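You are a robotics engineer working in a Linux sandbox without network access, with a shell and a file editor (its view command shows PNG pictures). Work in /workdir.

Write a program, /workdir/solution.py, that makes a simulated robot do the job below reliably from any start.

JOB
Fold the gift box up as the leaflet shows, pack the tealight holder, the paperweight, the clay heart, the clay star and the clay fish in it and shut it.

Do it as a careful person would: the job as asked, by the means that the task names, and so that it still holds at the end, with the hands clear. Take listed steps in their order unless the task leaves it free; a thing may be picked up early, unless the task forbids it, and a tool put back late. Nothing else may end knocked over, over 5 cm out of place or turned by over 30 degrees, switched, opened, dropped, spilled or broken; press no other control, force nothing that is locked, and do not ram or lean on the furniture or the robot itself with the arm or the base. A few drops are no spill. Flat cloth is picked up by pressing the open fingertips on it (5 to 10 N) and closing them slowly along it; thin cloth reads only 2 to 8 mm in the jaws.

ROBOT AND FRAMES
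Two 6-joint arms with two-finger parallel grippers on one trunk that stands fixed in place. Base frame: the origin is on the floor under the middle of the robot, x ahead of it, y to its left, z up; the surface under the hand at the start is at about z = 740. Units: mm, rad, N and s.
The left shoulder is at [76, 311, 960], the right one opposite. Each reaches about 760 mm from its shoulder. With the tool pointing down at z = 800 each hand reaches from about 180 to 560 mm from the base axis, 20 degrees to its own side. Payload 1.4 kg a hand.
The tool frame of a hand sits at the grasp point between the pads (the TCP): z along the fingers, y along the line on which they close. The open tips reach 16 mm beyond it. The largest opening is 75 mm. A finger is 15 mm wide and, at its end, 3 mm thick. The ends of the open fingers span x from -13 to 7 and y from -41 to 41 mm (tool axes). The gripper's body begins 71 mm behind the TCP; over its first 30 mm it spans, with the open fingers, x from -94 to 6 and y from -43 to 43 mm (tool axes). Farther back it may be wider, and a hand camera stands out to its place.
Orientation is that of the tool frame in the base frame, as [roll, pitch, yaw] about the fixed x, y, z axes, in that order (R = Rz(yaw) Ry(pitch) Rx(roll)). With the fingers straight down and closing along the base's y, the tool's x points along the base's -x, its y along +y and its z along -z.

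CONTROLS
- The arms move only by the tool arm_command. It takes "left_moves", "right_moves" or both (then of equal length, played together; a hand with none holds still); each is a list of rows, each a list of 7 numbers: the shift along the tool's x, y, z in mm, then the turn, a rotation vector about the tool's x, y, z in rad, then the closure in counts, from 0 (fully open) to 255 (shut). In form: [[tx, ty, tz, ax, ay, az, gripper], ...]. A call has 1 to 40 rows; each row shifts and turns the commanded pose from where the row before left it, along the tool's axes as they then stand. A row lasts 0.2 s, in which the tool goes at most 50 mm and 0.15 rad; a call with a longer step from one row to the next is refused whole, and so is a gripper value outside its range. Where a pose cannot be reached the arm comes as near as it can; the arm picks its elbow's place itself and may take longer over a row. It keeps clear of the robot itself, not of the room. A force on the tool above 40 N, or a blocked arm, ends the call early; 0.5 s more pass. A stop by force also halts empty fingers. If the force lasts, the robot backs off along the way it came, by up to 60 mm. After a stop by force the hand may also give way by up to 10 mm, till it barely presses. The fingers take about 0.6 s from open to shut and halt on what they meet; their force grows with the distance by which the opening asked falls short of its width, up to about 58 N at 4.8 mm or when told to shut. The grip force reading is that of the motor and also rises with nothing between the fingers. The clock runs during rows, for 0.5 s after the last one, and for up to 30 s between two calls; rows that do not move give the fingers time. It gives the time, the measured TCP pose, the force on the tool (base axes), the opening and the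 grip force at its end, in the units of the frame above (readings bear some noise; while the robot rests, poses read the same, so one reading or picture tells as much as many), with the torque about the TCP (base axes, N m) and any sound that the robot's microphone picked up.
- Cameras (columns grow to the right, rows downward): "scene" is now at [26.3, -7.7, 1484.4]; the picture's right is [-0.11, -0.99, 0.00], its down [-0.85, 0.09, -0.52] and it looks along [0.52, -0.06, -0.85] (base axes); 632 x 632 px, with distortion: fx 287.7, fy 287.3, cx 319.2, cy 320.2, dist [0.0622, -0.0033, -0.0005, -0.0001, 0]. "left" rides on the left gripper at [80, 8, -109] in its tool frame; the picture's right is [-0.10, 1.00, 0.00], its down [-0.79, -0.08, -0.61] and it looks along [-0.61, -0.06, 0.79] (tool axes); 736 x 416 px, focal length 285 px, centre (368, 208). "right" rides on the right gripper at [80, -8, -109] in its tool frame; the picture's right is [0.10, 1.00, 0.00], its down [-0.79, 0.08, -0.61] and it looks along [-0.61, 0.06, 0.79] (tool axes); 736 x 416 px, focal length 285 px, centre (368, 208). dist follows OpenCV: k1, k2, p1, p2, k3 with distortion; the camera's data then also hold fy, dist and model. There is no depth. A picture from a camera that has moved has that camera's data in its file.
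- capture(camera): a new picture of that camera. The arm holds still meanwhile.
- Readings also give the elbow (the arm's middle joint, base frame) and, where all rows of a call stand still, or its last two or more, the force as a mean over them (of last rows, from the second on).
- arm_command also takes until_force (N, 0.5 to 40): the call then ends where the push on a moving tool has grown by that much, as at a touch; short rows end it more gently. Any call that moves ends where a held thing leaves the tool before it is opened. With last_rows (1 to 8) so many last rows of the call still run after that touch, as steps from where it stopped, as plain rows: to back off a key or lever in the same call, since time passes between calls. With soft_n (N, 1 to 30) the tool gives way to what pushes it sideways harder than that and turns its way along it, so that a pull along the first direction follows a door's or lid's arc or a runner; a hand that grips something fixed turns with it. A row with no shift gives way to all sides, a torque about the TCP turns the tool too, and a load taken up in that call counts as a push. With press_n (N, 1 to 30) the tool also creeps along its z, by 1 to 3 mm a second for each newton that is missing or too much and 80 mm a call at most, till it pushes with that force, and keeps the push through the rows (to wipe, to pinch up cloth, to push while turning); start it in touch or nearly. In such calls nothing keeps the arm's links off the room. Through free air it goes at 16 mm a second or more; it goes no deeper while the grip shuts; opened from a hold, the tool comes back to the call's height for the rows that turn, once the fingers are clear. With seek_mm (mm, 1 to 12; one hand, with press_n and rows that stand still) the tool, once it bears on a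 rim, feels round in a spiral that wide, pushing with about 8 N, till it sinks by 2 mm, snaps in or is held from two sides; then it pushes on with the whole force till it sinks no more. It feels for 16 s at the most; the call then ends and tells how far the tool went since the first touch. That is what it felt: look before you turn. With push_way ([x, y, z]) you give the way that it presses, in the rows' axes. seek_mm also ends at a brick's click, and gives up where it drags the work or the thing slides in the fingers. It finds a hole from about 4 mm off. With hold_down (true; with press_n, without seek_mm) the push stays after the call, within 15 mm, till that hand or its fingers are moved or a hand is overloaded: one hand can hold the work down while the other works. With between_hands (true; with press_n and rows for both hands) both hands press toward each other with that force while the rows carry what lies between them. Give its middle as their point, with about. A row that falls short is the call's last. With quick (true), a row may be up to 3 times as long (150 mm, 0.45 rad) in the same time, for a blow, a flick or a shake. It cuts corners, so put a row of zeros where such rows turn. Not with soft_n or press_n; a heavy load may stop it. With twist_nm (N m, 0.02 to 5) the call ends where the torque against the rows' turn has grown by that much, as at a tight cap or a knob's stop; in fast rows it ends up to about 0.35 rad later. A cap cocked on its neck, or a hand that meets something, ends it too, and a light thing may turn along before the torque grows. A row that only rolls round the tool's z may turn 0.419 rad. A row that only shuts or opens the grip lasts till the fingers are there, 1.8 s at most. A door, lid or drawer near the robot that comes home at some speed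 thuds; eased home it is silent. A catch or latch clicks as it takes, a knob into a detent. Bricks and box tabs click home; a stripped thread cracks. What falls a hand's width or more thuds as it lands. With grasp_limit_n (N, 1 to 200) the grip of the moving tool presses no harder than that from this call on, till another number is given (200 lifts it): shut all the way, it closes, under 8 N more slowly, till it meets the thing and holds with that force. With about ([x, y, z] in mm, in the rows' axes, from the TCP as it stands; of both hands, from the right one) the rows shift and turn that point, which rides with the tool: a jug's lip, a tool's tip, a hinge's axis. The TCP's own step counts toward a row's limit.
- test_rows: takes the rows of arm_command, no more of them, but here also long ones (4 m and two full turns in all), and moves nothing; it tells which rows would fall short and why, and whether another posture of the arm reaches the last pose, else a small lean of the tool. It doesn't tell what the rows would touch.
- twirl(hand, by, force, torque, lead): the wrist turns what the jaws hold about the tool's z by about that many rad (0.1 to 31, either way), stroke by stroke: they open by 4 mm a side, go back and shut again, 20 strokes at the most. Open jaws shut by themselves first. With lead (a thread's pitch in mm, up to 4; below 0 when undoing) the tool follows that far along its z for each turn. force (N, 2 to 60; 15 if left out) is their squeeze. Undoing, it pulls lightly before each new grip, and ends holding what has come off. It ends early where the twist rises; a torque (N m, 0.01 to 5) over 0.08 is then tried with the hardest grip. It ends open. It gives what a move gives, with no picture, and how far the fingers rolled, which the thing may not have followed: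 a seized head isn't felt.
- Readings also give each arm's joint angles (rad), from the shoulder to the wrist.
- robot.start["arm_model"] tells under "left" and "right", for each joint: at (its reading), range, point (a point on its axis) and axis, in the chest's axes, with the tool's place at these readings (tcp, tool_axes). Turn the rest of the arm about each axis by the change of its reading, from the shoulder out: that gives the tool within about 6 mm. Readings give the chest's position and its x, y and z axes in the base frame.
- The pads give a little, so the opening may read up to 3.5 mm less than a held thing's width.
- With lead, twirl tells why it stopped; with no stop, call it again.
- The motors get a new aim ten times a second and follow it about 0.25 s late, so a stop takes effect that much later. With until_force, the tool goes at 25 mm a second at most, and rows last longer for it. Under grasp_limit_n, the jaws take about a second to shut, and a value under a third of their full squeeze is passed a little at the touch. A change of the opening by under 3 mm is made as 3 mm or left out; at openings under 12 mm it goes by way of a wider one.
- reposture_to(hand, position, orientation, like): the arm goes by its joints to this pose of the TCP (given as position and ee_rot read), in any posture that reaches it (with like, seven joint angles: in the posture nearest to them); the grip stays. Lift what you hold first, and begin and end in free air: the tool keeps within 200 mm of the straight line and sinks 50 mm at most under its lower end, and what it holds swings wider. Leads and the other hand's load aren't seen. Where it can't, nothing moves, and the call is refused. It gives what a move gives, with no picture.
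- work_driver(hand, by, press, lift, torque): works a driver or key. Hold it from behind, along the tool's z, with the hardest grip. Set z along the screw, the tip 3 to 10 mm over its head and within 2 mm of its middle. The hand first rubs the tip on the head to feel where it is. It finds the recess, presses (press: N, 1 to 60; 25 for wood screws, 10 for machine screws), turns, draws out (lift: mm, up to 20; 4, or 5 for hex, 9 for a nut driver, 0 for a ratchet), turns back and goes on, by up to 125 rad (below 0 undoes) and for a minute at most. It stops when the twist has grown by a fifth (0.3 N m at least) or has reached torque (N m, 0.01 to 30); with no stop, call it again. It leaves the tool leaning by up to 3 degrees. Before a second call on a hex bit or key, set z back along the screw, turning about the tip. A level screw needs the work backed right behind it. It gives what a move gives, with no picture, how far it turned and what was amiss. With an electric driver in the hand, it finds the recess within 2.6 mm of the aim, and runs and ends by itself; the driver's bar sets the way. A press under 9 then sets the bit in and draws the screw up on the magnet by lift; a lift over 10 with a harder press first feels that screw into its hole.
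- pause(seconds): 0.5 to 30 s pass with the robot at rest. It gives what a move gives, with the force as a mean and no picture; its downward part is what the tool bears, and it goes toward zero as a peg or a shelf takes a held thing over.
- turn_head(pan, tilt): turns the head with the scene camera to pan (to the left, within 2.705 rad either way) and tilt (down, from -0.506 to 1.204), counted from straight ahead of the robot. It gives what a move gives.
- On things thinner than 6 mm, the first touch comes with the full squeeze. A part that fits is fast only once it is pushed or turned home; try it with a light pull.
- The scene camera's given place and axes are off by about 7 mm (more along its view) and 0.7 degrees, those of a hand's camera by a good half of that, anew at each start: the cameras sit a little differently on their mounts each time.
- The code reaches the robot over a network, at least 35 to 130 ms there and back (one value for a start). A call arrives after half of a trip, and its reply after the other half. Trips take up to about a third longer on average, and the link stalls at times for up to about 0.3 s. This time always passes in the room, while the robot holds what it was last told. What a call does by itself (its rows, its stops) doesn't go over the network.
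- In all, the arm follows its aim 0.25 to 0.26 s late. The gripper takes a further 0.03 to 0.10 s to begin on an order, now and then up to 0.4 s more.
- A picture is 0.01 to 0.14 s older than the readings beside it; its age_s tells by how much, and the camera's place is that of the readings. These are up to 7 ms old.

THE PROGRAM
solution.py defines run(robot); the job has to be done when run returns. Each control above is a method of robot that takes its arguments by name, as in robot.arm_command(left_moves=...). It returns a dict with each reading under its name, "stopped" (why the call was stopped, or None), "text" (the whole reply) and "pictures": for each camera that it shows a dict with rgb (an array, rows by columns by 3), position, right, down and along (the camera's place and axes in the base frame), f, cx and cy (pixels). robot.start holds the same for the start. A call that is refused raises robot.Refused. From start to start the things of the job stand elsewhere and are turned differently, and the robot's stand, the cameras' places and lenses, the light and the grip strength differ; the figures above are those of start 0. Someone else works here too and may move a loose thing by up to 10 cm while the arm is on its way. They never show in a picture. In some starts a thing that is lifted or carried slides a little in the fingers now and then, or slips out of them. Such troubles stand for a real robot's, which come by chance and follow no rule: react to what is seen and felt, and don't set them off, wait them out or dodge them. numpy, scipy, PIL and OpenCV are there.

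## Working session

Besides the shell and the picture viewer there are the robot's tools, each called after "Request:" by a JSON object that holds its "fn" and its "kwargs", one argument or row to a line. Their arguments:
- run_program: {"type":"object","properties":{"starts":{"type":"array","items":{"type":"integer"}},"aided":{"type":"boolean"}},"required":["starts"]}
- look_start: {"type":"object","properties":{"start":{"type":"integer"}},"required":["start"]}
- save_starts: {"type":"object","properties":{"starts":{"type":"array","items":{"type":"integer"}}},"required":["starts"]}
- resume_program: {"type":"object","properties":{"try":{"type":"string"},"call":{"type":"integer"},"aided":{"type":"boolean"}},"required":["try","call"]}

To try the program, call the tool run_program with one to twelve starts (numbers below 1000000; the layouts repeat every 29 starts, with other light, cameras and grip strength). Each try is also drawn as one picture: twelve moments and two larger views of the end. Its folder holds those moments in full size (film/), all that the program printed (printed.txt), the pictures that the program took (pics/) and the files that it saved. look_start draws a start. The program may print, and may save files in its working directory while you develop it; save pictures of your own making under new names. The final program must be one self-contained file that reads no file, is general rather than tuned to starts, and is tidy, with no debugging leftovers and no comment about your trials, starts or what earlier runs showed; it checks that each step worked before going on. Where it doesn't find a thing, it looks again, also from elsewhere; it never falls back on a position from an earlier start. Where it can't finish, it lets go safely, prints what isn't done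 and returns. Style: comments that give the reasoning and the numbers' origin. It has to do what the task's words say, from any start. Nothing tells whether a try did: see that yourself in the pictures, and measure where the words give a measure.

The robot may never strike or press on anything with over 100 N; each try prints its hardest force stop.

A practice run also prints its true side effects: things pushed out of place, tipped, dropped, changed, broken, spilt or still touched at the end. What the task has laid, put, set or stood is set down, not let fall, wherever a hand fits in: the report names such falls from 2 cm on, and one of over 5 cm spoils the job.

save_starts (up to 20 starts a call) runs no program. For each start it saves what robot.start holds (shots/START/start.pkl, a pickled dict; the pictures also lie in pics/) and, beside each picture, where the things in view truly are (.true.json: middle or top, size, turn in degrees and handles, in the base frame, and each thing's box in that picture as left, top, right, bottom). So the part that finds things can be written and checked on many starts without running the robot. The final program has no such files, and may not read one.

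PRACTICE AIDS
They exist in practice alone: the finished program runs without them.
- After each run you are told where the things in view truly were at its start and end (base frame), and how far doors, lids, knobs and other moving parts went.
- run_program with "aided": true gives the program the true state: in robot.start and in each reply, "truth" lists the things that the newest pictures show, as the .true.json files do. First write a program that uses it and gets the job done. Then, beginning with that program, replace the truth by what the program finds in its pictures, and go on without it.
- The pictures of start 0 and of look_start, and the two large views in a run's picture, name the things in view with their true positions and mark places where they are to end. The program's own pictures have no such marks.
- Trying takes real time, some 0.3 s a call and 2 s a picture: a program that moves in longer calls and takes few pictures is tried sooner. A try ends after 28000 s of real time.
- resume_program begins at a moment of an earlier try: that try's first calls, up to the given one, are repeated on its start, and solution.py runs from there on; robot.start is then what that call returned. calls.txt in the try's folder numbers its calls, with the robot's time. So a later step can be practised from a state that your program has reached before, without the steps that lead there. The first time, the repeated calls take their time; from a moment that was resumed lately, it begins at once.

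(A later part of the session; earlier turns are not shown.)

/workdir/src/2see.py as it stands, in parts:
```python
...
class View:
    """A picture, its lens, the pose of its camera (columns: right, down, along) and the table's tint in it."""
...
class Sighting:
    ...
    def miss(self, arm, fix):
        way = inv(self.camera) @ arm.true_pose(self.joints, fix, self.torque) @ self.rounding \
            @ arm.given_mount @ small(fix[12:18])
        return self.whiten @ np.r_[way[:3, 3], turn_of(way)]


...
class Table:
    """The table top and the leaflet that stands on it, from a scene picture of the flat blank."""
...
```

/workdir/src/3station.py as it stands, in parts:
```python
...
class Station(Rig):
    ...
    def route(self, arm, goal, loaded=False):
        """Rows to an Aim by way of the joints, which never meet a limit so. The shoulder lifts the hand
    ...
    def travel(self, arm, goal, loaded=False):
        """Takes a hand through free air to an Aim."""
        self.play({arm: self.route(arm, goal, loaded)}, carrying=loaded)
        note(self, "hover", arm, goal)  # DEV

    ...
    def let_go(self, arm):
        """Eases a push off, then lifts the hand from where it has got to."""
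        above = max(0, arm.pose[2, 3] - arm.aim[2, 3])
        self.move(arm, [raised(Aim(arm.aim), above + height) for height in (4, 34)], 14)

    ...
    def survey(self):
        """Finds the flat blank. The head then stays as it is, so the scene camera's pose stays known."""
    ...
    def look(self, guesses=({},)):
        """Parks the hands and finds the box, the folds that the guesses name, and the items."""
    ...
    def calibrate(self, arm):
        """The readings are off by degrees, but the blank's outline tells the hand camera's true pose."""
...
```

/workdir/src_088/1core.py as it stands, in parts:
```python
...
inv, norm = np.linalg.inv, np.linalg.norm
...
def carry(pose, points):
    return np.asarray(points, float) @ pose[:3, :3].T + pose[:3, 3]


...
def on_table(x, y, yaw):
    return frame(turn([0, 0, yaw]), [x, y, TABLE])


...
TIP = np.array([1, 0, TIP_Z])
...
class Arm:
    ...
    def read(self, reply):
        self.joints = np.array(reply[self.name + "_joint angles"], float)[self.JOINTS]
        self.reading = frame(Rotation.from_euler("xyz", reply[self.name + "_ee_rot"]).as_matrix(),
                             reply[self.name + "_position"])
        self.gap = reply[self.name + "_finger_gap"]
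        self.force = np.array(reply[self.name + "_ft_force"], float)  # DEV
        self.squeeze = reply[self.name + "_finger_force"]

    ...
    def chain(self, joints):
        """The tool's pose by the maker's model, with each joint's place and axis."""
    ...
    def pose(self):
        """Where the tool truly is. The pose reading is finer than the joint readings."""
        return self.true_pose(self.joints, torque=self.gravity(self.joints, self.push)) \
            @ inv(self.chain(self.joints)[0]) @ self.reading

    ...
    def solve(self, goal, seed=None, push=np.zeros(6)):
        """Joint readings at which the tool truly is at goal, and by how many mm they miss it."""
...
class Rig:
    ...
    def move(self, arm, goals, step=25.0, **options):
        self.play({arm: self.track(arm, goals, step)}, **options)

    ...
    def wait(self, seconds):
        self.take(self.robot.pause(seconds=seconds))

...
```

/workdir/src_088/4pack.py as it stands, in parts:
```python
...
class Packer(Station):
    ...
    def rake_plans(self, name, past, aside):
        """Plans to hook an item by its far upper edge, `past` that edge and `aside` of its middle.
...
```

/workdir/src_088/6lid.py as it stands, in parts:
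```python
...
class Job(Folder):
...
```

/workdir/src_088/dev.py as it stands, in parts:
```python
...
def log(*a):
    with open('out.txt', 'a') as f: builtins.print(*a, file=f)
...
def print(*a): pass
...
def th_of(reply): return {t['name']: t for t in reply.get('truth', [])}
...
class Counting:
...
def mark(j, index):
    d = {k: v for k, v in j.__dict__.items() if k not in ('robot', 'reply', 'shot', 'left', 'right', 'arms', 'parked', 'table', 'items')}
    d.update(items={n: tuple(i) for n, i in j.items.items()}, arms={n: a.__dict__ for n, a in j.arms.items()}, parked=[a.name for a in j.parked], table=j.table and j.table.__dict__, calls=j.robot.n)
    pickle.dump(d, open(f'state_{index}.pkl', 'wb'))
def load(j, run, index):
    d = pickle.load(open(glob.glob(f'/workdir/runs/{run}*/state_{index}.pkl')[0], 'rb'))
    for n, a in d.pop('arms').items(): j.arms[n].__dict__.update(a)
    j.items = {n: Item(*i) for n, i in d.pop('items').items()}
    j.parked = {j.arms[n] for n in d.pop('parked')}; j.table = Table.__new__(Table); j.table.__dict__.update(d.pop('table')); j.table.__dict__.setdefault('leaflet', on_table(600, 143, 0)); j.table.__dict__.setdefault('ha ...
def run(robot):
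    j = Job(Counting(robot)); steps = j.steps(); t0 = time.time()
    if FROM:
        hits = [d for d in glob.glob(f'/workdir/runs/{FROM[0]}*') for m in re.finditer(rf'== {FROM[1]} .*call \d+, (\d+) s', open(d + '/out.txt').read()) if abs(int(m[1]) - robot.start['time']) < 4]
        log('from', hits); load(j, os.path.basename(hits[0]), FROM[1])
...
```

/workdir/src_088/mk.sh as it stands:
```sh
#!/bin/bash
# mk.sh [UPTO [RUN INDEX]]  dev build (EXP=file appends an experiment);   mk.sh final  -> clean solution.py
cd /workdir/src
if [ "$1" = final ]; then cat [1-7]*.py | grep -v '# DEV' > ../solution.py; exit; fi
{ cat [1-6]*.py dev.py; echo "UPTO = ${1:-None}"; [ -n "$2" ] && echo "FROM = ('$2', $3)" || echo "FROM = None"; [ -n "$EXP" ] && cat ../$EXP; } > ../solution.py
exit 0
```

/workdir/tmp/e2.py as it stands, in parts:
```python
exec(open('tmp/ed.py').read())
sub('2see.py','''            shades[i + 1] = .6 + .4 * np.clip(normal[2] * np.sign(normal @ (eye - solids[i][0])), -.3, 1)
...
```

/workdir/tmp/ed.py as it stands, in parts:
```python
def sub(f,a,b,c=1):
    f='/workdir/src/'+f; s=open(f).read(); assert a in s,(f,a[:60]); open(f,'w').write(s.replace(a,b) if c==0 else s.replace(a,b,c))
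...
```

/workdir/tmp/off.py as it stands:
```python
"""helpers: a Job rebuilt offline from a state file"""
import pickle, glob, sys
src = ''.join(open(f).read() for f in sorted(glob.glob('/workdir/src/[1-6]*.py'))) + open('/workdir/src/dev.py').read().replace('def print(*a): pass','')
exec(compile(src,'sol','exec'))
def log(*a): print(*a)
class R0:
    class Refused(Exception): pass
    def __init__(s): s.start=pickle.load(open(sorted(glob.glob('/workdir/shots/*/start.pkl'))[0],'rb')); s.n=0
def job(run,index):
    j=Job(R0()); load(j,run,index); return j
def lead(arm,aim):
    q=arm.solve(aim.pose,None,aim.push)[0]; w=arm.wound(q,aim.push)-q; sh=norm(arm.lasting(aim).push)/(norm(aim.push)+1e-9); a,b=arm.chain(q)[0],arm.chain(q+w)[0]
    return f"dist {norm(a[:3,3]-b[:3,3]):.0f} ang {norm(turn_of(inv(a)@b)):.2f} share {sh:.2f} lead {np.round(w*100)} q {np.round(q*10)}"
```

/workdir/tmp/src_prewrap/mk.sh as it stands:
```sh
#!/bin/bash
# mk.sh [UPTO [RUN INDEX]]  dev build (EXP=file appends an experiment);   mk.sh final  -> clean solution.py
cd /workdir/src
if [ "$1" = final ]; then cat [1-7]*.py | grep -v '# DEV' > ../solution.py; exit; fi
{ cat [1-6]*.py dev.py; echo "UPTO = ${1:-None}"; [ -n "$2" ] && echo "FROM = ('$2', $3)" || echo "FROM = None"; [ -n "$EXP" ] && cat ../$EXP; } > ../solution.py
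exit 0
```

```bash
cd /workdir; sed -n 1,377p src/1core.py
```

```text
"""Folds the gift box up as its leaflet shows, packs the five items in it and shuts it.

The arms' readings are off by degrees, so each arm first looks at the flat blank from ten sides and fits
its own errors. The arms are soft and have no force sensor, so a push is made by aiming the joints beyond
the place that the hand is to keep. One hand holds the card down while the other folds; after each fold
and each item the hands go aside, and the scene camera checks the step, which is repeated if need be.

Units are mm, N and, but for joints and turn vectors, degrees. "Near" and "far" are as the robot sees the box.
"""
import re
from collections import namedtuple
from functools import partial
from itertools import product

import cv2
import numpy as np
from scipy.ndimage import maximum_filter1d
from scipy.optimize import least_squares
from scipy.spatial.distance import cdist
from scipy.spatial.transform import Rotation

TABLE = 740.0
HANDS = ("left", "right")
UP = np.array([0, 0, 1.0])
inv, norm = np.linalg.inv, np.linalg.norm


class Trouble(Exception):
    """A step cannot be done or did not go as planned."""


# ---------------------------------------------------------------- geometry

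def turn(vector):
    return Rotation.from_rotvec(np.asarray(vector, float)).as_matrix()


def turn_of(matrix):
    return Rotation.from_matrix(matrix[:3, :3]).as_rotvec()


def about(axis, degrees):
    return turn(np.radians(degrees) * np.eye(3)["xyz".index(axis)])


def frame(axes=np.eye(3), origin=(0, 0, 0)):
    pose = np.eye(4)
    pose[:3, :3] = axes
    pose[:3, 3] = origin
    return pose


def small(x):
    return frame(turn(x[3:6]), x[:3])


def carry(pose, points):
    return np.asarray(points, float) @ pose[:3, :3].T + pose[:3, 3]


def unit(vector):
    vector = np.asarray(vector, float)
    return vector / norm(vector, axis=-1, keepdims=True)


def on_table(x, y, yaw):
    return frame(turn([0, 0, yaw]), [x, y, TABLE])


def yaw_of(pose):
    return np.arctan2(pose[1, 0], pose[0, 0])


def between(a, b, share):
    return frame(a[:3, :3] @ turn(share * turn_of(a[:3, :3].T @ b[:3, :3])),
                 a[:3, 3] + share * (b[:3, 3] - a[:3, 3]))


def stance(facing, lean_x=0.0, lean_y=0.0):
    """Tool axes with the fingers down and the tool's x toward the azimuth `facing`;
    the wrist then leans toward +x and +y by the given degrees."""
    return about("y", lean_x) @ about("x", -lean_y) @ about("z", facing) @ np.diag([1.0, -1.0, -1.0])


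# -------------------------------------------------------------------- arms

# The fingertip as the hand cameras show it (tool axes): 11 mm wide, 2.7 mm thick.
TIP_FRONT, TIP_BACK, TIP_Z, TIP_THICK = 6.5, -4.8, 14.8, 2.7
TIP = np.array([1, 0, TIP_Z])
OPEN = 75.0


def hand_balls(opening):
    """Balls (x, y, z, radius; tool axes) that cover a hand, measured in the other hand's pictures."""
    finger = np.array([(1, 1.5, 9, 6), (-3, 3, -4, 10), (-9, 6, -22, 16), (-10, 14, -44, 18), (-38, 14, -47, 17),
                       (-8, 16, -62, 18), (-41, 16, -62, 18), (-74, 16, -62, 18)]) + [0, opening / 2, 0, 0]
    body = [(x, y, -76, 21) for x in (-76, -44, -12) for y in (-25, 25)] \
        + [(-44, 0, z, 34) for z in (-105, -135, -165, -195)] \
        + [(x, 0, -122, 9) for x in (5, 25, 45, 65)] + [(87, 0, -121, 23)]
    return np.vstack([finger, finger * [1, -1, 1, 1], body])


def apart(a, b):
    """The least distance between two sets of balls."""
    return (cdist(a[:, :3], b[:, :3]) - a[:, 3:] - b[:, 3]).min(initial=999)


# One row's aim: the tool's true pose, the opening, and the push (N, and N mm about the TCP).
Aim = namedtuple("Aim", "pose opening push", defaults=(None, np.zeros(6)))


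class Arm:
    """One arm: the maker's kinematics, and corrections fitted to the hand camera's pictures."""

    JOINTS = [0, 1, 3, 4, 5, 6]      # the third reading belongs to no joint
    # Expected size of each correction: joint zeros, base shift and turn, camera
    # shift and turn, sag per N m of gravity, and play.
    SPREAD = np.r_[.02, .015, .015, .06, .04, .05, [12] * 3, [.012] * 3, [3] * 3, [.005] * 3,
                   .0001, .0006, .0006, .0015, .0015, .0001, [.001] * 6]
    STIFFNESS = np.array([80, 80, 80, 10, 10, 10.])      # N m a rad, from pressing on the table
    USUAL = np.r_[[0] * 18, 0, .0004, .0004, .0036, .0022, 0, 0, 0, 0, .002, .002, 0]

    def __init__(self, start, name):
        self.name = name
        self.side = 1 if name == "left" else -1
        model = start["arm_model"][name]
        chest = frame(np.array(start["chest axes"]).T, start["chest position"])
        self.at, self.limits, points, axes = (np.array(model[key], float)[self.JOINTS]
                                              for key in ("at", "range", "point", "axis"))
        self.limits[2, 0] = .42      # with a straighter elbow the arm lags by centimetres and seconds
        self.points, self.axes = carry(chest, points), unit(axes) @ chest[:3, :3].T
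        self.tool = chest @ frame(turn(turn_of(np.array(model["tool_axes"]).T)), model["tcp"])
        s = self.side
        self.given_mount = frame(turn(turn_of(np.array([[-.0975 * s, -.787, -.6092],
                                                        [.9952, -.0771 * s, -.0596 * s],
                                                        [0, -.6121, .7907]]))), [80.15, 7.8 * s, -109.3])
        self.fix = self.USUAL.copy()
        self.read(start)
        self.settle()
        self.opening = self.gap

    def read(self, reply):
        self.joints = np.array(reply[self.name + "_joint angles"], float)[self.JOINTS]
        self.reading = frame(Rotation.from_euler("xyz", reply[self.name + "_ee_rot"]).as_matrix(),
                             reply[self.name + "_position"])
        self.gap = reply[self.name + "_finger_gap"]
        self.force = np.array(reply[self.name + "_ft_force"], float)  # DEV
        self.squeeze = reply[self.name + "_finger_force"]

    def settle(self, push=np.zeros(6)):
        """Takes the arm's aim to be where it is, with that push."""
        self.push = push
        self.aim, self.aim_joints = self.pose, self.joints
        self.command = self.chain(self.wound(self.joints, push))[0] @ inv(self.chain(self.joints)[0]) @ self.reading

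    def chain(self, joints):
        """The tool's pose by the maker's model, with each joint's place and axis."""
        pose, points, axes = np.eye(4), [], []
        for point, axis, r in zip(self.points, self.axes, turn(self.axes * (joints - self.at)[:, None])):
            points.append(pose[:3, :3] @ point + pose[:3, 3])
            axes.append(pose[:3, :3] @ axis)
            pose = pose @ frame(r, point - r @ point)
        return pose @ self.tool, np.array(points), np.array(axes)

    def gravity(self, joints, push=np.zeros(6)):
        """The load on each joint (N m): gravity, from rough link masses, less the tool's push."""
        tool, p, axes = self.chain(joints)
        centres = np.array([p[0], (p[1] + p[2]) / 2, (p[2] + p[3]) / 2, p[4], p[5], (p[5] + tool[:3, 3]) / 2])
        weights = np.triu(np.tile(9.81e-3 * np.array([0, 1.4, 1.0, .45, .4, .7]), (6, 1)))
        levers = weights @ centres - weights.sum(1)[:, None] * p
        return levers[:, 0] * axes[:, 1] - levers[:, 1] * axes[:, 0] \
            - (np.cross(axes, tool[:3, 3] - p) @ push[:3] + axes @ push[3:]) / 1000

    def bend(self, joints, fix, torque=None):
        torque = self.gravity(joints) if torque is None else torque
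        return fix[:6] + fix[18:24] * torque + fix[24:30] * np.tanh(torque / .1)

    def seat(self, fix):
        return frame(origin=self.points[0]) @ small(fix[6:12]) @ frame(origin=-self.points[0])

    def true_pose(self, joints, fix=None, torque=None):
        fix = self.fix if fix is None else fix
        return self.seat(fix) @ self.chain(joints + self.bend(joints, fix, torque))[0]

    @property
    def pose(self):
        """Where the tool truly is. The pose reading is finer than the joint readings."""
        return self.true_pose(self.joints, torque=self.gravity(self.joints, self.push)) \
            @ inv(self.chain(self.joints)[0]) @ self.reading

    @property
    def mount(self):
        return self.given_mount @ small(self.fix[12:18])

    def solve(self, goal, seed=None, push=np.zeros(6)):
        """Joint readings at which the tool truly is at goal, and by how many mm they miss it."""
        joints = np.array([0, .8, 1.3, .8, 1.57, 0]) if seed is None else seed.copy()
        goal = inv(self.seat(self.fix)) @ goal
        for step in range(50):
            if step < 3 or step % 4 == 0:
                bend = self.bend(joints, self.fix, self.gravity(joints, push))
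            tool, points, axes = self.chain(joints + bend)
            miss = np.r_[goal[:3, 3] - tool[:3, 3], 200 * turn_of(goal[:3, :3] @ tool[:3, :3].T)]
            if norm(miss) < .03:
                break
            slope = np.vstack([np.cross(axes, tool[:3, 3] - points).T, 200 * axes.T])
            change = np.linalg.solve(slope.T @ slope + (10 + miss @ miss / 2) * np.eye(6), slope.T @ miss)
            joints = np.clip(joints + change, *self.limits.T)
        return joints, norm(miss)

    def wound(self, joints, push):
        """The joints' aims at which the soft arm gives that push."""
        tool, points, axes = self.chain(joints)
        return joints + (np.cross(axes, tool[:3, 3] - points) @ push[:3] + axes @ push[3:]) / 1000 / self.STIFFNESS

    def lasting(self, aim, joints=None):
        """The Aim with as much of its push as a call may end on. An arm that ends more than
        50 mm, and 3.3 mm for each newton, off its command counts as blocked."""
        if not aim.push.any():
            return aim
        joints = self.solve(aim.pose, joints, aim.push)[0]
        lead = norm((self.chain(self.wound(joints, aim.push))[0] - self.chain(joints)[0])[:3, 3])
        return aim._replace(push=aim.push * 40 / max(40, lead - 3.2 * norm(aim.push[:3])))

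    def make_up(self, extra, aim, most, plane):
        """The further push (N), at most `most`, that makes up what the fingertips miss of an aim.
        Both count only in a plane, given as the matrix that projects onto it."""
        tool, points, axes = self.chain(self.joints)
        levers = np.cross(axes, carry(tool, TIP) - points) @ plane
        give = levers.T @ (levers / (1000 * self.STIFFNESS[:, None]))      # mm a newton
        extra = extra + .8 * np.linalg.solve(give + np.eye(3), plane @ self.miss(aim))
        return extra * min(1, most / (norm(extra) + 1e-9))

    def miss(self, aim):
        return carry(aim.pose, TIP) - carry(self.pose, TIP)

    def balls(self, joints, opening, push=None):
        """Balls that cover the hand, the wrist and the forearm. With a push, they lie where the robot
        reckons the arm to be when it keeps its arms apart: by the maker's model, at the joints' aims."""
        fix = self.fix if push is None else 0 * self.fix
        tool, p, _ = self.chain(joints + self.bend(joints, fix) if push is None else self.wound(joints, push))
        hand = hand_balls(opening)
        arm = [p[2] + s * (p[3] - p[2]) for s in np.linspace(0, 1, 7)] + [p[4], (p[3] + p[4]) / 2]
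        centres = carry(self.seat(fix), np.vstack([carry(tool, hand[:, :3]), arm]))
        return np.c_[centres, np.r_[hand[:, 3], [50] * 9]]

    def off_front(self, joints):
        """The robot keeps even an open hand off its own front, which is at x = 157 up to z = 915."""
        hand = hand_balls(OPEN)
        x, _, z = carry(self.chain(joints)[0], hand[:, :3]).T - hand[:, 3]
        return np.maximum(x - 157, z - 915).min()

    def room(self, joints):
        """By how many mm a posture keeps off the joints' limits, a stretched elbow and the robot's front."""
        limits = np.minimum(joints - self.limits[:, 0], self.limits[:, 1] - joints) * [100, 100, 45, 100, 100, 100]
        return min(*limits, self.off_front(joints))


def pushing(aim, extra):
    """The Aim with a further push at the fingertips."""
    return aim._replace(push=aim.push + np.r_[extra, np.cross(aim.pose[:3, :3] @ TIP, extra)])


def closure(opening):
    return float(np.clip(255 * (1 - opening / OPEN), 0, 255))


class Rig:
    """Moves the hands through true poses and keeps the readings."""

    def __init__(self, robot):
        self.robot = robot
        self.arms = {name: Arm(robot.start, name) for name in HANDS}
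        self.left, self.right = self.arms["left"], self.arms["right"]
        self.reply = robot.start
        self.unsure = set()      # the arms whose command a stop has changed
        self.clicked = False

    def other(self, arm):
        return self.left if arm is self.right else self.right

    def take(self, reply):
        self.reply = reply
        self.clicked |= bool(re.search("heard:.*click", reply["text"]))
        for arm in self.arms.values():
            arm.read(reply)
        odd = [l for l in reply["text"].split("\n") if not l.startswith(("time", "left_", "right_", "chest", "head", "left joints", "right joints", "stops so", "stopped in"))]  # DEV
        for a in self.arms.values():  # DEV
            if reply["stopped"] or norm((a.command - a.reading)[:3, 3]) > 47 + 3.3 * norm(a.push[:3]): log("  lead", a.name, round(norm((a.command - a.reading)[:3, 3])), a.push[:3], a.force)  # DEV
        if odd or reply["stopped"]: log("  !!", reply["time"], reply["stopped"], odd)  # DEV

    def rows(self, aims):
        """The rows that take each arm to its Aim. The robot allows 50 mm and 0.15 rad a row."""
        goals, rows = {}, []
        for arm, aim in aims.items():
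            arm.aim, arm.opening, arm.push = aim
            if (miss := arm.solve(arm.aim, arm.aim_joints, arm.push)[1]) > 1: log("  !! miss", arm.name, round(miss, 1), arm.aim_joints.round(2))  # DEV
            arm.aim_joints = arm.solve(arm.aim, arm.aim_joints, arm.push)[0]
            goals[arm] = arm.chain(arm.wound(arm.aim_joints, arm.push))[0]
        near = apart(*[a.balls(a.aim_joints, a.opening) for a in self.arms.values()]); self.nearest = min(near, getattr(self, "nearest", 999))  # DEV
        ways = [inv(arm.command) @ goal for arm, goal in goals.items()]
        for left in range(int(max(max(norm(way[:3, 3]) / 49, norm(turn_of(way)) / .148) for way in ways)) + 1, 0, -1):
            rows.append({})
            for arm, goal in goals.items():
                way = inv(arm.command) @ goal
                row = np.r_[way[:3, 3], turn_of(way)] / left
                arm.command = arm.command @ small(row)
                rows[-1][arm.name + "_moves"] = [*row.tolist(), closure(arm.opening)]
        return rows

    def play(self, tracks, carrying=False, **options):
        """Runs lists of Aims together, one list an arm."""
        steps = [{arm: track[min(index, len(track) - 1)] for arm, track in tracks.items()}
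                 for index in range(max(map(len, tracks.values())))]
        rows = [(index, row) for index, aims in enumerate(steps) for row in self.rows(aims)]
        for first in range(0, len(rows), 40):
            part = [row for _, row in rows[first:first + 40]]
            self.take(self.robot.arm_command(**{key: [row[key] for row in part] for key in part[0]}, **options))
            stopped = self.reply["stopped"] or ""
            if not stopped and "out of reach" not in self.reply["text"]:
                continue
            row = re.search(r"row (\d+)", stopped or self.reply["text"].split("out of reach")[1])
            index = rows[min(first + int(row.group(1) if row else 1), len(rows)) - 1][0]
            wanted = {arm: Aim(arm.aim, arm.opening, arm.push) for arm in self.arms.values()} | steps[index]
            # A stop makes both hands' commands the measured poses; a row that falls short keeps its push.
            for arm in self.arms.values() if stopped else tracks:
                arm.settle(wanted[arm].push * (not stopped))
                self.unsure.add(arm)
            if carrying or "left the tool" not in stopped:
                raise Trouble(stopped or "a pose was out of reach")
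            # Card that yields between the jaws counts as a lost load, so the pushes are built up again.
            self.play({arm: self.track(arm, aim, 9) for arm, aim in wanted.items()}, **options)
            return self.play({arm: [aims[arm] for aims in steps[index:]] for arm in tracks}, **options)

    @staticmethod
    def track(arm, goals, step=25.0):
        """Rows of at most `step` mm, and a third as many newtons, from the arm's aim through Aims."""
        rows, last = [], Aim(arm.aim, arm.opening, arm.push)
        goals = goals if isinstance(goals, list) else [goals]
        for goal in goals[:-1] + [arm.lasting(goals[-1])]:
            goal = goal._replace(opening=last.opening) if goal.opening is None else goal
            way = inv(last.pose) @ goal.pose
            count = int(np.ceil(max(.5, norm(way[:3, 3]) / step, norm(goal.push[:3] - last.push[:3]) / (step / 3),
                                    norm(turn_of(way)) / min(.13, step / 100))))
            rows += [Aim(between(last.pose, goal.pose, s), goal.opening, last.push + s * (goal.push - last.push))
                     for s in np.arange(1, count + 1) / count]
            last = goal
        return rows

    def move(self, arm, goals, step=25.0, **options):
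        self.play({arm: self.track(arm, goals, step)}, **options)

    def steer(self, arm, aims, most, crease, step=8):
        """Goes through pushing Aims. The card never resists quite as foreseen, so what the fingertips
        miss across the crease is made up by a further push of at most `most` N."""
        extra, across = np.zeros(3), np.eye(3) - np.outer(crease, crease)
        for aim in aims:
            for _ in range(3):
                self.move(arm, pushing(aim, extra), step)
                note(self, "steer", arm, aim, extra)  # DEV
                spent, extra = norm(extra) > most - .1, arm.make_up(extra, aim, most, across)
                if spent or norm(across @ arm.miss(aim)) < 6:
                    break

    def wait(self, seconds):
        self.take(self.robot.pause(seconds=seconds))

    def picture(self, camera):
        """A hand swings on after a move, more than the readings show; its picture is taken once it is still."""
        for _ in range(6) if camera in self.arms else ():
            before = self.arms[camera].reading
            self.wait(.5)
            if norm((self.arms[camera].reading - before)[:3, 3]) < 1:
                break
        reply = self.robot.capture(camera=camera)
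        keep(self, camera, reply)  # DEV
        return reply["pictures"][camera]
```

```bash
cd /workdir; awk '/^== 6/,/^== 7/' runs/088_start363/out.txt | grep -v follow | cut -c1-170; sed -n 459,476p runs/088_start392/calls.txt | cut -c1-220; ls runs/088_start392/ runs/088_start392/film | head -60 | tr '\n' ' '
```

```text
== 6 fold the far side up (call 150, 366 s, real 539, near 41)
  plan left -38.1 -47.2 [-0.1 -0.5 -0.9]
  lead left 91 [ -4.9  -1.1 -12. ] [ 5.6  4.1 11.4]
  lead left 89 [ -5.3  -1.7 -10.7] [ 3.7  2.6 10.5]
  lead left 86 [-5.5 -2.  -9.6] [3.5 3.1 9.8]
  lead left 84 [-5.6 -2.2 -9. ] [ 3.1  2.7 10.5]
 look 393 box [386.   12.8] -1.0 err [-0.7  0.9] -0.0 fit 0.000 
  plan left -10.6 -19.7 [-0.1 -0.5 -0.9]
  lead left 90 [ -4.9  -0.9 -12. ] [ 5.2  2.9 10.7]
  lead left 88 [ -5.2  -1.2 -10.7] [7.  3.4 8.9]
  lead left 85 [-5.3 -1.4 -9.6] [ 5.   2.9 10.5]
 look 421 box [382.2  11.7] -0.6 err [-0.5  0.8] 0.4 fit 0.000 
  plan left 6.3 -2.7 [-0.1 -0.5 -0.9] (30, array([-41.1, -22.3,   5.5]))
    hold r miss [-0.9 -2.3 -1.6] x [-4.9  1.1 21.7] gap 0.0 38.2  ns=87.6 nbe=-13.6 nfe=-13.6   
    met l miss [11.4 -1.7 -7.7]  gap 61.4 0.0 tilt [-0.6 -2.7 -0.5] err [-0.5  0.8] -0.6  
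 look 458 box [382.4  11.7] -0.6 err [-0.3  0.8] -0.6 fit 0.000 fs=0() 
  plan left -27.5 -36.6 [-0.1 -0.5 -0.9]
  lead left 89 [ -5.2  -1.2 -11.3] [6.9 2.8 9.8]
  lead left 88 [ -5.4  -1.7 -10.2] [ 5.2  3.3 11.8]
  lead left 84 [-5.6 -2.  -9.2] [ 4.2  2.4 10. ]
 look 484 box [378.1  10.2] -0.7 err [-0.6  1.3] 0.3 fit 0.000 
  plan left 2.5 -6.5 [-0.1 -0.5 -0.9]
  lead left 85 [ -5.   -0.4 -10. ] [2.4 0.1 8.5]
 look 512 box [375.7  10.2] -0.5 err [-1.   1.3] -0.5 fit 0.000 
  plan left 6.3 -2.8 [-0.1 -0.5 -0.9] (30, array([-21.1, -52.3,   5.5]))
    hold r miss [-1.4 -3.6 -1.1] x [-6.1  1.5 21.1] gap 0.0 38.1    
    met l miss [10.1 -1.6 -7.5]  gap 61.4 0.0 tilt [-0.3 -2.2 -0.4] err [-1.   0.3] -0.5  
 look 548 box [376.2  10.1] -0.4 err [-0.5  1.2] -0.4 fit 0.000 fs=-1() 
  plan left 16.3 7.3 [-0.1 -0.5 -0.9] (30, array([-19.8, -25. ,   4.4]))
    hold r miss [-3.1  0.2 -1.4] x [-6. -1. 23.] gap 0.0 38.4    
    met l miss [-0.4  0.4 -3.4]  gap 62.1 0.0 tilt [-0.1  0.5 -0.3] err [-0.5  0.2] -0.4  
 look 588 box [376.5  10.2] -0.4 err [-0.2  0.3] -0.4 fit 0.000 fs=9() 
  plan left 25.0 16.0 [-0.  -0.5 -0.9] (30, array([-47.9, -20.4,   4.8]))
    hold r miss [-2.5 -0.6 -1.7] x [-6.6 -1.2 23.5] gap 0.0 38.9  fs=9.4   
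    dwelt l miss [-3.2  0.6 -4.1]  gap 34.2 2.1  ffe=-21.0 fbe=-21.0 err [-1.2 -0.7] -0.4  
 look 646 box [377.   11.4] -0.3 err [-0.7  0.5] -0.3 fit 0.000 fs=85() 
== 7 fold the near front ear in (call 255, 646 s, real 926, near 29)
459 1311.3 s arm_command
460 1311.4 s capture
461 1325.3 s arm_command
462 1326.3 s arm_command
463 1333.8 s arm_command
464 1336.3 s arm_command
465 1341.9 s arm_command
466 1342.0 s capture
467 1355.4 s arm_command
468 1356.4 s arm_command
469 1364.1 s arm_command
470 1366.3 s arm_command
471 1371.9 s arm_command
472 1372.0 s capture
473 1385.5 s arm_command
474 1386.5 s arm_command
475 1394.0 s arm_command
476 1396.6 s arm_command
runs/088_start392/: calls.txt film film.png log.pkl out.txt pics printed.txt solution.py state_0.pkl state_1.pkl state_10.pkl state_11.pkl state_12.pkl state_13.pkl state_14.pkl state_15.pkl state_16.pkl state_17.pkl state_18.pkl state_19.pkl state_2.pkl state_20.pkl state_21.pkl state_22.pkl state_3.pkl state_4.pkl state_5.pkl state_6.pkl state_7.pkl state_8.pkl state_9.pkl  runs/088_start392/film: 00_0s.png 01_230s.png 02_508s.png 03_807s.png 04_1008s.png 05_1141s.png 06_1342s.png 07_1484s.png 08_1559s.png 09_1628s.png 10_1678s.png 11_1791s.png 
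```

```bash
cd /workdir; cat dev/x5.py; cat > tmp/r1.py <<'E'
exec(open('tmp/off.py').read())
np.set_printoptions(precision=2,suppress=True)
j=job('088_start392',15); name='clay fish'; arm=j.left
print(j.items[name].middle, arm.limits.tolist(), arm.points[0])
for past, asides in product((15, 9, 4, 0, -4), ((0,), (-10, 10), (-18, 18))):
    plans=[p for a in asides for p in j.rake_plans(name,past,a)]
    if plans:
        p=max(plans,key=lambda p:p.score); print(past,asides,round(p.margin,1),round(p.score,1),[arm.solve(a.pose)[0].round(2).tolist() for a in p.parts[0]+p.parts[1][-1:]])
near,pull=max([p for a in (-10,10) for p in j.rake_plans(name,9,a)],key=lambda p:p.score).parts
q=None
for a in j.route(arm,near[0]): q=arm.solve(a.pose,q)[0]; print(q, a.pose[:3,3].round())
# distance shoulder - wrist by elbow
for e in (0,.1,.2,.3,.42,.5,.6,.8):
    t,P,A=arm.chain(np.array([0,.8,e,.8,1.57,0])); print(e, norm(P[3]-P[1]).round(1))
E
python tmp/r1.py
```

```text
def run(robot):
    j = Job(Counting(robot)); j.survey(); j.calibrate(j.left); j.calibrate(j.right)
[759.36 231.01 740.  ] [[-2.58309, 3.01942], [-1.53589, 2.05949], [0.42, 3.05433], [-1.53589, 1.53589], [0.03491, 3.10669], [-2.05949, 2.05949]] [ 60.22 299.98 919.1 ]
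9 (-10, 10) 2.3 -14.9 [[0.09, 1.51, 0.63, -0.03, 1.24, -1.7], [0.09, 1.66, 0.47, -0.03, 1.24, -1.7], [0.02, 1.24, 1.43, -0.54, 1.18, -1.73]]
9 (-18, 18) 4.0 -13.2 [[0.1, 1.5, 0.66, -0.04, 1.26, -1.69], [0.11, 1.65, 0.51, -0.05, 1.26, -1.69], [0.04, 1.24, 1.44, -0.55, 1.2, -1.72]]
4 (-10, 10) 7.7 -9.5 [[0.09, 1.47, 0.72, -0.07, 1.24, -1.7], [0.09, 1.61, 0.59, -0.09, 1.24, -1.7], [0.02, 1.23, 1.46, -0.56, 1.18, -1.73]]
4 (-18, 18) 7.9 -9.3 [[0.1, 1.46, 0.74, -0.09, 1.25, -1.69], [0.1, 1.6, 0.62, -0.1, 1.25, -1.69], [0.04, 1.23, 1.47, -0.57, 1.19, -1.72]]
0 (0,) 5.1 -12.1 [[0.07, 1.49, 0.67, -0.05, 1.22, -1.7], [0.07, 1.64, 0.53, -0.05, 1.23, -1.7], [0.0, 1.24, 1.43, -0.54, 1.16, -1.74]]
0 (-10, 10) 10.9 -6.3 [[0.09, 1.44, 0.77, -0.1, 1.24, -1.7], [0.09, 1.57, 0.66, -0.13, 1.24, -1.7], [0.02, 1.22, 1.48, -0.58, 1.18, -1.73]]
0 (-18, 18) 9.9 -7.3 [[0.1, 1.43, 0.79, -0.11, 1.25, -1.69], [0.1, 1.56, 0.68, -0.14, 1.25, -1.69], [0.03, 1.22, 1.49, -0.59, 1.19, -1.72]]
-4 (0,) 8.8 -8.4 [[0.07, 1.46, 0.73, -0.08, 1.22, -1.71], [0.07, 1.6, 0.62, -0.1, 1.22, -1.71], [-0.0, 1.23, 1.46, -0.56, 1.16, -1.74]]
-4 (-10, 10) 13.7 -3.5 [[0.08, 1.42, 0.82, -0.13, 1.24, -1.7], [0.08, 1.55, 0.73, -0.16, 1.24, -1.7], [0.01, 1.21, 1.5, -0.59, 1.17, -1.73]]
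-4 (-18, 18) 11.9 -5.3 [[0.1, 1.41, 0.84, -0.14, 1.25, -1.69], [0.1, 1.54, 0.74, -0.17, 1.25, -1.69], [0.03, 1.21, 1.51, -0.6, 1.19, -1.72]]
[-0.64  0.44  1.46  1.36  1.57 -0.1 ] [290. 500. 940.]
[-0.63  0.47  1.44  1.32  1.56 -0.14] [304. 503. 934.]
[-0.61  0.5   1.42  1.29  1.55 -0.18] [319. 506. 928.]
[-0.59  0.52  1.4   1.25  1.55 -0.22] [334. 508. 923.]
[-0.57  0.55  1.38  1.22  1.54 -0.26] [348. 510. 917.]
[-0.55  0.57  1.36  1.18  1.53 -0.3 ] [363. 511. 911.]
[-0.53  0.6   1.34  1.15  1.52 -0.34] [378. 512. 905.]
[-0.52  0.63  1.32  1.12  1.51 -0.38] [394. 512. 900.]
[-0.5   0.66  1.29  1.08  1.51 -0.42] [409. 512. 894.]
[-0.48  0.68  1.27  1.05  1.5  -0.46] [425. 511. 889.]
[-0.46  0.71  1.25  1.01  1.49 -0.5 ] [440. 510. 884.]
[-0.44  0.73  1.23  0.98  1.48 -0.54] [456. 507. 878.]
[-0.42  0.76  1.21  0.94  1.47 -0.58] [471. 505. 873.]
[-0.41  0.79  1.19  0.91  1.46 -0.62] [486. 502. 868.]
[-0.39  0.82  1.17  0.87  1.46 -0.66] [502. 498. 863.]
[-0.37  0.84  1.15  0.84  1.45 -0.7 ] [517. 493. 859.]
[-0.35  0.87  1.13  0.8   1.44 -0.74] [532. 489. 854.]
[-0.33  0.89  1.11  0.77  1.43 -0.78] [547. 483. 850.]
[-0.31  0.92  1.09  0.73  1.42 -0.82] [562. 477. 845.]
[-0.29  0.95  1.07  0.7   1.42 -0.86] [576. 470. 841.]
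[-0.28  0.98  1.05  0.66  1.41 -0.9 ] [591. 463. 837.]
[-0.26  1.    1.03  0.63  1.4  -0.94] [604. 455. 834.]
[-0.24  1.03  1.    0.59  1.39 -0.98] [618. 447. 830.]
[-0.22  1.05  0.99  0.56  1.38 -1.02] [631. 437. 827.]
[-0.2   1.08  0.96  0.53  1.37 -1.06] [644. 428. 823.]
[-0.18  1.11  0.95  0.49  1.37 -1.1 ] [656. 418. 820.]
[-0.17  1.13  0.92  0.46  1.36 -1.14] [668. 407. 818.]
[-0.15  1.16  0.91  0.42  1.35 -1.18] [679. 396. 815.]
[-0.13  1.19  0.88  0.39  1.34 -1.22] [690. 385. 812.]
[-0.11  1.21  0.87  0.35  1.33 -1.26] [700. 372. 810.]
[-0.09  1.24  0.84  0.32  1.32 -1.3 ] [710. 360. 808.]
[-0.07  1.27  0.82  0.28  1.32 -1.34] [718. 347. 806.]
[-0.06  1.29  0.8   0.25  1.31 -1.38] [727. 333. 804.]
[-0.04  1.32  0.78  0.21  1.3  -1.42] [734. 319. 803.]
[-0.02  1.35  0.76  0.18  1.29 -1.46] [742. 305. 801.]
[-0.    1.37  0.74  0.14  1.28 -1.5 ] [747. 291. 800.]
[ 0.02  1.4   0.72  0.11  1.28 -1.54] [753. 276. 799.]
[ 0.04  1.42  0.7   0.07  1.27 -1.58] [757. 261. 798.]
[ 0.05  1.45  0.67  0.04  1.26 -1.62] [762. 246. 797.]
[ 0.07  1.48  0.66 -0.    1.25 -1.66] [764. 231. 796.]
[ 0.09  1.51  0.63 -0.03  1.24 -1.7 ] [767. 215. 796.]
[ 0.09  1.51  0.63 -0.03  1.24 -1.7 ] [767. 215. 796.]
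0 512.6
0.1 515.0
0.2 516.2
0.3 516.1
0.42 514.2
0.5 511.9
0.6 508.0
0.8 496.2
```

```bash
cd /workdir; cat > tmp/e3.py <<'E'
exec(open('tmp/ed.py').read())
sub('dev.py',"table=j.table and j.table.__dict__","table=j.table and {**j.table.__dict__, 'bare': j.table.bare.__dict__}")
sub('dev.py',"j.table.__dict__.setdefault('leaflet', on_table(600, 143, 0)); j.table.__dict__.setdefault('half_width', 212); ","")
sub('dev.py',"j.robot.n = d.pop('calls'); j.__dict__.update(d)","""j.robot.n = d.pop('calls'); j.__dict__.update(d)
    if 'bare' in j.table.__dict__: v = View.__new__(View); v.__dict__.update(j.table.bare); j.table.bare = v
    elif index > 0:
        folder = glob.glob(f'/workdir/runs/{run}*/')[0]
        j.table = Table(View(pickle.load(open(folder + 'log.pkl', 'rb'))[0][2]['pictures']['scene'], j.scene_camera, j.casts['scene']), pickle.load(open(folder + 'state_1.pkl', 'rb'))['box'])""")
E
python tmp/e3.py
cat > dev/x6.py <<'E'
def run(robot):
    j = Job(Counting(robot)); j.survey(); j.calibrate(j.left); j.look(); arm = j.left
    name = max(j.items, key=lambda n: j.items[n].middle[0]); np.set_printoptions(precision=2)
    def tell(what, aim): log(what, f"{j.reply['time']:.1f}", arm.miss(aim).round(), arm.joints.round(2), arm.aim_joints[2].round(2), th_of(j.reply).get(name, {}).get('centre'))
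    for past, asides in ((9, (-10, 10)), (4, (-10, 10)), (0, (-10, 10))):
        plans = [p for a in asides for p in j.rake_plans(name, past, a)]
        if not plans: continue
        _, _, arm, (near, pull) = max(plans, key=lambda p: p.score)
        log('rake', name, past, j.items[name].middle, carry(near[1].pose, TIP))
        j.travel(arm, near[0]); tell('hover', near[0])
        j.move(arm, near[:1] * 8, 7); tell('hover', near[0])
        j.move(arm, near[1:] * 5, 7); tell('down', near[1])
        j.wait(2); tell('down', near[1])
        for aim in pull: j.move(arm, aim, 7); tell('pull', aim)
        j.wait(2); tell('pull', aim)
        j.let_go(arm); j.look()
        if j.items[name].middle[0] < 720: break
E
EXP=dev/x6.py src/mk.sh
```

```text
(no output)
```

Request:
{"fn": "run_program", "kwargs": {
  "starts": [392,363],
  "aided": true
}}

```text
start 392: the program ran to its end; ended at 116 s after 48 calls; force stops 0; side effects: none; picture: runs/089_start392/film.png
truly, at the start (base frame, mm): gift box middle [484.0, 75.0, 741.0], turned 172.0 degrees; tealight holder middle [413.0, -497.0, 749.0], turned 97.0 degrees; gift box inside top [484.0, 74.0, 743.0], turned 172.0 degrees; paperweight middle [643.0, -338.0, 749.0], turned -160.0 degrees; clay heart middle [421.0, 387.0, 748.0], turned 126.0 degrees; clay star middle [701.0, 327.0, 748.0], turned 129.0 degrees; clay fish middle [768.0, 234.0, 748.0], turned -109.0 degrees; gift box lid flap middle [438.0, -243.0, 741.0], turned to 0.0 degrees (shut 90.0, open 0.0); gift box right front ear middle [379.0, 204.0, 741.0], turned to -0.0 degrees (shut 90.0, open 0.0); gift box right lid wing middle [342.0, -129.0, 741.0], turned to 0.0 degrees (shut 90.0, open 0.0); gift box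 lid middle [453.0, -142.0, 741.0], turned to 0.0 degrees (shut 90.0, open 0.0); gift box inner wall middle [508.0, 243.0, 741.0], turned to -0.0 degrees (shut 90.0, open 0.0)
truly, at the end (base frame, mm): gift box middle [484.0, 75.0, 741.0], turned 172.0 degrees; tealight holder middle [413.0, -497.0, 749.0], turned 97.0 degrees; gift box inside top [484.0, 74.0, 743.0], turned 172.0 degrees; paperweight middle [643.0, -338.0, 749.0], turned -160.0 degrees; clay heart middle [421.0, 387.0, 748.0], turned 126.0 degrees; clay star middle [701.0, 328.0, 748.0], turned 129.0 degrees; clay fish middle [703.0, 272.0, 748.0], turned -111.0 degrees; gift box lid flap middle [438.0, -243.0, 741.0], turned to 0.0 degrees (shut 90.0, open 0.0); gift box right front ear middle [379.0, 204.0, 741.0], turned to -0.0 degrees (shut 90.0, open 0.0); gift box inner wall middle [508.0, 243.0, 741.0], turned to -0.0 degrees (shut 90.0, open 0.0); gift box wall top middle [504.0, 215.0, 741.0], turned to -0.0 degrees (shut 90.0, open 0.0); gift box front wall middle [500.0, 187.0, 741.0], turned to -0.0 degrees (shut 90.0, open 0.0); gift box right lid wing middle [342.0, -129.0, 741.0], turned to 0.0 degrees (shut 90.0, open 0.0); gift box lid middle [453.0, -142.0, 741.0], turned to 0.0 degrees (shut 90.0, open 0.0)
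truly, parts that move: gift box lid flap turns from 90 (shut) to 0 (open) degrees: 0 at the start, 0 to 0 on the way, 0 at the end; gift box right front ear turns from 90 (shut) to 0 (open) degrees: -0 at the start, -0 to -0 on the way, -0 at the end; gift box right lid wing turns from 90 (shut) to 0 (open) degrees: 0 at the start, 0 to 0 on the way, 0 at the end; gift box lid turns from 90 (shut) to 0 (open) degrees: 0 at the start, 0 to 0 on the way, 0 at the end; gift box inner wall turns from 90 (shut) to 0 (open) degrees: -0 at the start, -0 to -0 on the way, -0 at the end; gift box wall top turns from 90 (shut) to 0 (open) degrees: -0 at the start, -0 to -0 on the way, -0 at the end; gift box front wall turns from 90 (shut) to 0 (open) degrees: -0 at the start, -0 to -0 on the way, -0 at the end; gift box right back ear turns from 90 (shut) to 0 (open) degrees: 0 at the start, 0 to 0 on the way, 0 at the end

start 363: the program ran to its end; ended at 114 s after 48 calls; force stops 0; side effects: none; picture: runs/089_start363/film.png
truly, at the start (base frame, mm): gift box middle [484.0, 76.0, 741.0], turned 172.0 degrees; tealight holder middle [413.0, -497.0, 749.0], turned 97.0 degrees; gift box inside top [484.0, 74.0, 743.0], turned 172.0 degrees; paperweight middle [643.0, -338.0, 749.0], turned -160.0 degrees; clay heart middle [421.0, 387.0, 748.0], turned 126.0 degrees; clay star middle [701.0, 327.0, 748.0], turned 129.0 degrees; clay fish middle [768.0, 234.0, 748.0], turned -109.0 degrees; gift box lid flap middle [438.0, -243.0, 741.0], turned to 0.0 degrees (shut 90.0, open 0.0); gift box right lid wing middle [342.0, -129.0, 741.0], turned to 0.0 degrees (shut 90.0, open 0.0); gift box lid middle [453.0, -141.0, 741.0], turned to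 0.0 degrees (shut 90.0, open 0.0); gift box right front ear middle [379.0, 204.0, 741.0], turned to -0.0 degrees (shut 90.0, open 0.0); gift box inner wall middle [508.0, 243.0, 741.0], turned to -0.0 degrees (shut 90.0, open 0.0)
truly, at the end (base frame, mm): gift box middle [484.0, 76.0, 741.0], turned 172.0 degrees; tealight holder middle [413.0, -497.0, 749.0], turned 97.0 degrees; gift box inside top [484.0, 74.0, 743.0], turned 172.0 degrees; paperweight middle [643.0, -338.0, 749.0], turned -160.0 degrees; clay heart middle [421.0, 387.0, 748.0], turned 126.0 degrees; clay star middle [701.0, 327.0, 748.0], turned 129.0 degrees; clay fish middle [711.0, 267.0, 748.0], turned -111.0 degrees; gift box lid flap middle [438.0, -243.0, 741.0], turned to 0.0 degrees (shut 90.0, open 0.0); gift box right front ear middle [379.0, 204.0, 741.0], turned to -0.0 degrees (shut 90.0, open 0.0); gift box inner wall middle [508.0, 243.0, 741.0], turned to -0.0 degrees (shut 90.0, open 0.0); gift box wall top middle [504.0, 215.0, 741.0], turned to -0.0 degrees (shut 90.0, open 0.0); gift box front wall middle [500.0, 187.0, 741.0], turned to -0.0 degrees (shut 90.0, open 0.0); gift box right lid wing middle [342.0, -129.0, 741.0], turned to 0.0 degrees (shut 90.0, open 0.0); gift box lid middle [453.0, -141.0, 741.0], turned to 0.0 degrees (shut 90.0, open 0.0)
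truly, parts that move: gift box lid flap turns from 90 (shut) to 0 (open) degrees: 0 at the start, 0 to 0 on the way, 0 at the end; gift box right lid wing turns from 90 (shut) to 0 (open) degrees: 0 at the start, 0 to 0 on the way, 0 at the end; gift box lid turns from 90 (shut) to 0 (open) degrees: 0 at the start, 0 to 0 on the way, 0 at the end; gift box right front ear turns from 90 (shut) to 0 (open) degrees: -0 at the start, -0 to -0 on the way, -0 at the end; gift box inner wall turns from 90 (shut) to 0 (open) degrees: -0 at the start, -0 to -0 on the way, -0 at the end; gift box wall top turns from 90 (shut) to 0 (open) degrees: -0 at the start, -0 to -0 on the way, -0 at the end; gift box front wall turns from 90 (shut) to 0 (open) degrees: -0 at the start, -0 to -0 on the way, -0 at the end; gift box right back ear turns from 90 (shut) to 0 (open) degrees: 0 at the start, 0 to 0 on the way, 0 at the end
```

```bash
cd /workdir; for d in runs/089*; do echo $d; grep -v '^left\|^\[' $d/out.txt | cut -c1-170; done
```

```text
runs/089_start363
 look 80 box [480.6  75.7] -8.2 err [0. 0.] -0.2 fit 0.000 
rake clay fish 9 [765.24 234.27 740.  ] [783.84 214.4  750.  ]
hover 91.0 [-2. -1. -2.] [ 0.09  1.51  0.61 -0.02  1.25 -1.69] 0.64 [768.0, 234.0, 748.0]
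hover 93.1 [-2. -0. -2.] [ 0.09  1.52  0.61 -0.01  1.25 -1.69] 0.64 [768.0, 234.0, 748.0]
down 95.7 [ 1. -1.  6.] [ 0.09  1.68  0.45 -0.01  1.25 -1.69] 0.49 [768.0, 234.0, 748.0]
down 98.3 [-1. -1.  2.] [ 0.09  1.68  0.46 -0.03  1.25 -1.69] 0.49 [767.0, 234.0, 748.0]
pull 99.2 [ -6.  -2. -22.] [ 0.09  1.62  0.53 -0.09  1.25 -1.7 ] 0.49 [768.0, 234.0, 748.0]
  lead left 106 [-1.81  0.86 -1.5 ] [-4.5 -0.7  7.3]
pull 100.8 [-21.   2. -70.] [ 0.07  1.41  0.92 -0.4   1.24 -1.71] 0.94 [738.0, 243.0, 748.0]
  lead left 98 [-1.81  0.86 -1.5 ] [-6.1  0.   7.1]
pull 102.4 [-20.   4. -62.] [ 0.05  1.31  1.18 -0.55  1.22 -1.73] 1.2 [723.0, 253.0, 748.0]
pull 104.0 [ -6.   3. -15.] [ 0.03  1.24  1.43 -0.6   1.2  -1.72] 1.43 [709.0, 267.0, 748.0]
pull 106.5 [-1.  2. -5.] [ 0.03  1.24  1.44 -0.57  1.2  -1.72] 1.43 [711.0, 267.0, 748.0]
 look 114 box [480.6   75.72] -8.2 err [-0. -0.] -0.2 fit 0.000 
runs/089_start392
 look 81 box [476.4  71.8] -8.0 err [0. 0.] 0.0 fit 0.000 
rake clay fish 4 [760.03 231.24 740.  ] [775.08 212.94 750.  ]
hover 92.9 [-3. -2. -3.] [ 0.08  1.48  0.67 -0.04  1.24 -1.69] 0.71 [768.0, 234.0, 748.0]
hover 95.1 [-3. -2. -3.] [ 0.08  1.48  0.67 -0.04  1.24 -1.69] 0.71 [768.0, 234.0, 748.0]
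down 97.8 [-2. -1. -5.] [ 0.09  1.61  0.57 -0.07  1.24 -1.69] 0.59 [768.0, 234.0, 748.0]
down 100.3 [-1. -1. -5.] [ 0.09  1.61  0.57 -0.07  1.24 -1.69] 0.59 [768.0, 234.0, 748.0]
pull 101.2 [-2. -3.  0.] [ 0.08  1.64  0.53 -0.05  1.24 -1.7 ] 0.59 [768.0, 234.0, 748.0]
  lead left 93 [-1.8   0.86 -1.5 ] [-6.7 -1.   7.2]
pull 102.8 [-18.  -0. -57.] [ 0.06  1.39  0.97 -0.39  1.22 -1.72] 0.98 [729.0, 245.0, 748.0]
  lead left 79 [-1.8   0.86 -1.5 ] [-2.8 -0.7  6. ]
pull 104.4 [-14.   1. -45.] [ 0.05  1.3   1.23 -0.53  1.2  -1.74] 1.23 [716.0, 255.0, 748.0]
pull 106.3 [-4. -3. -6.] [ 0.02  1.23  1.45 -0.56  1.19 -1.73] 1.46 [703.0, 272.0, 748.0]
pull 108.8 [-3. -3. -5.] [ 0.02  1.23  1.45 -0.56  1.19 -1.73] 1.46 [703.0, 272.0, 748.0]
 look 116 box [476.37  71.86] -8.0 err [0.01 0.01] 0.0 fit 0.000 
```

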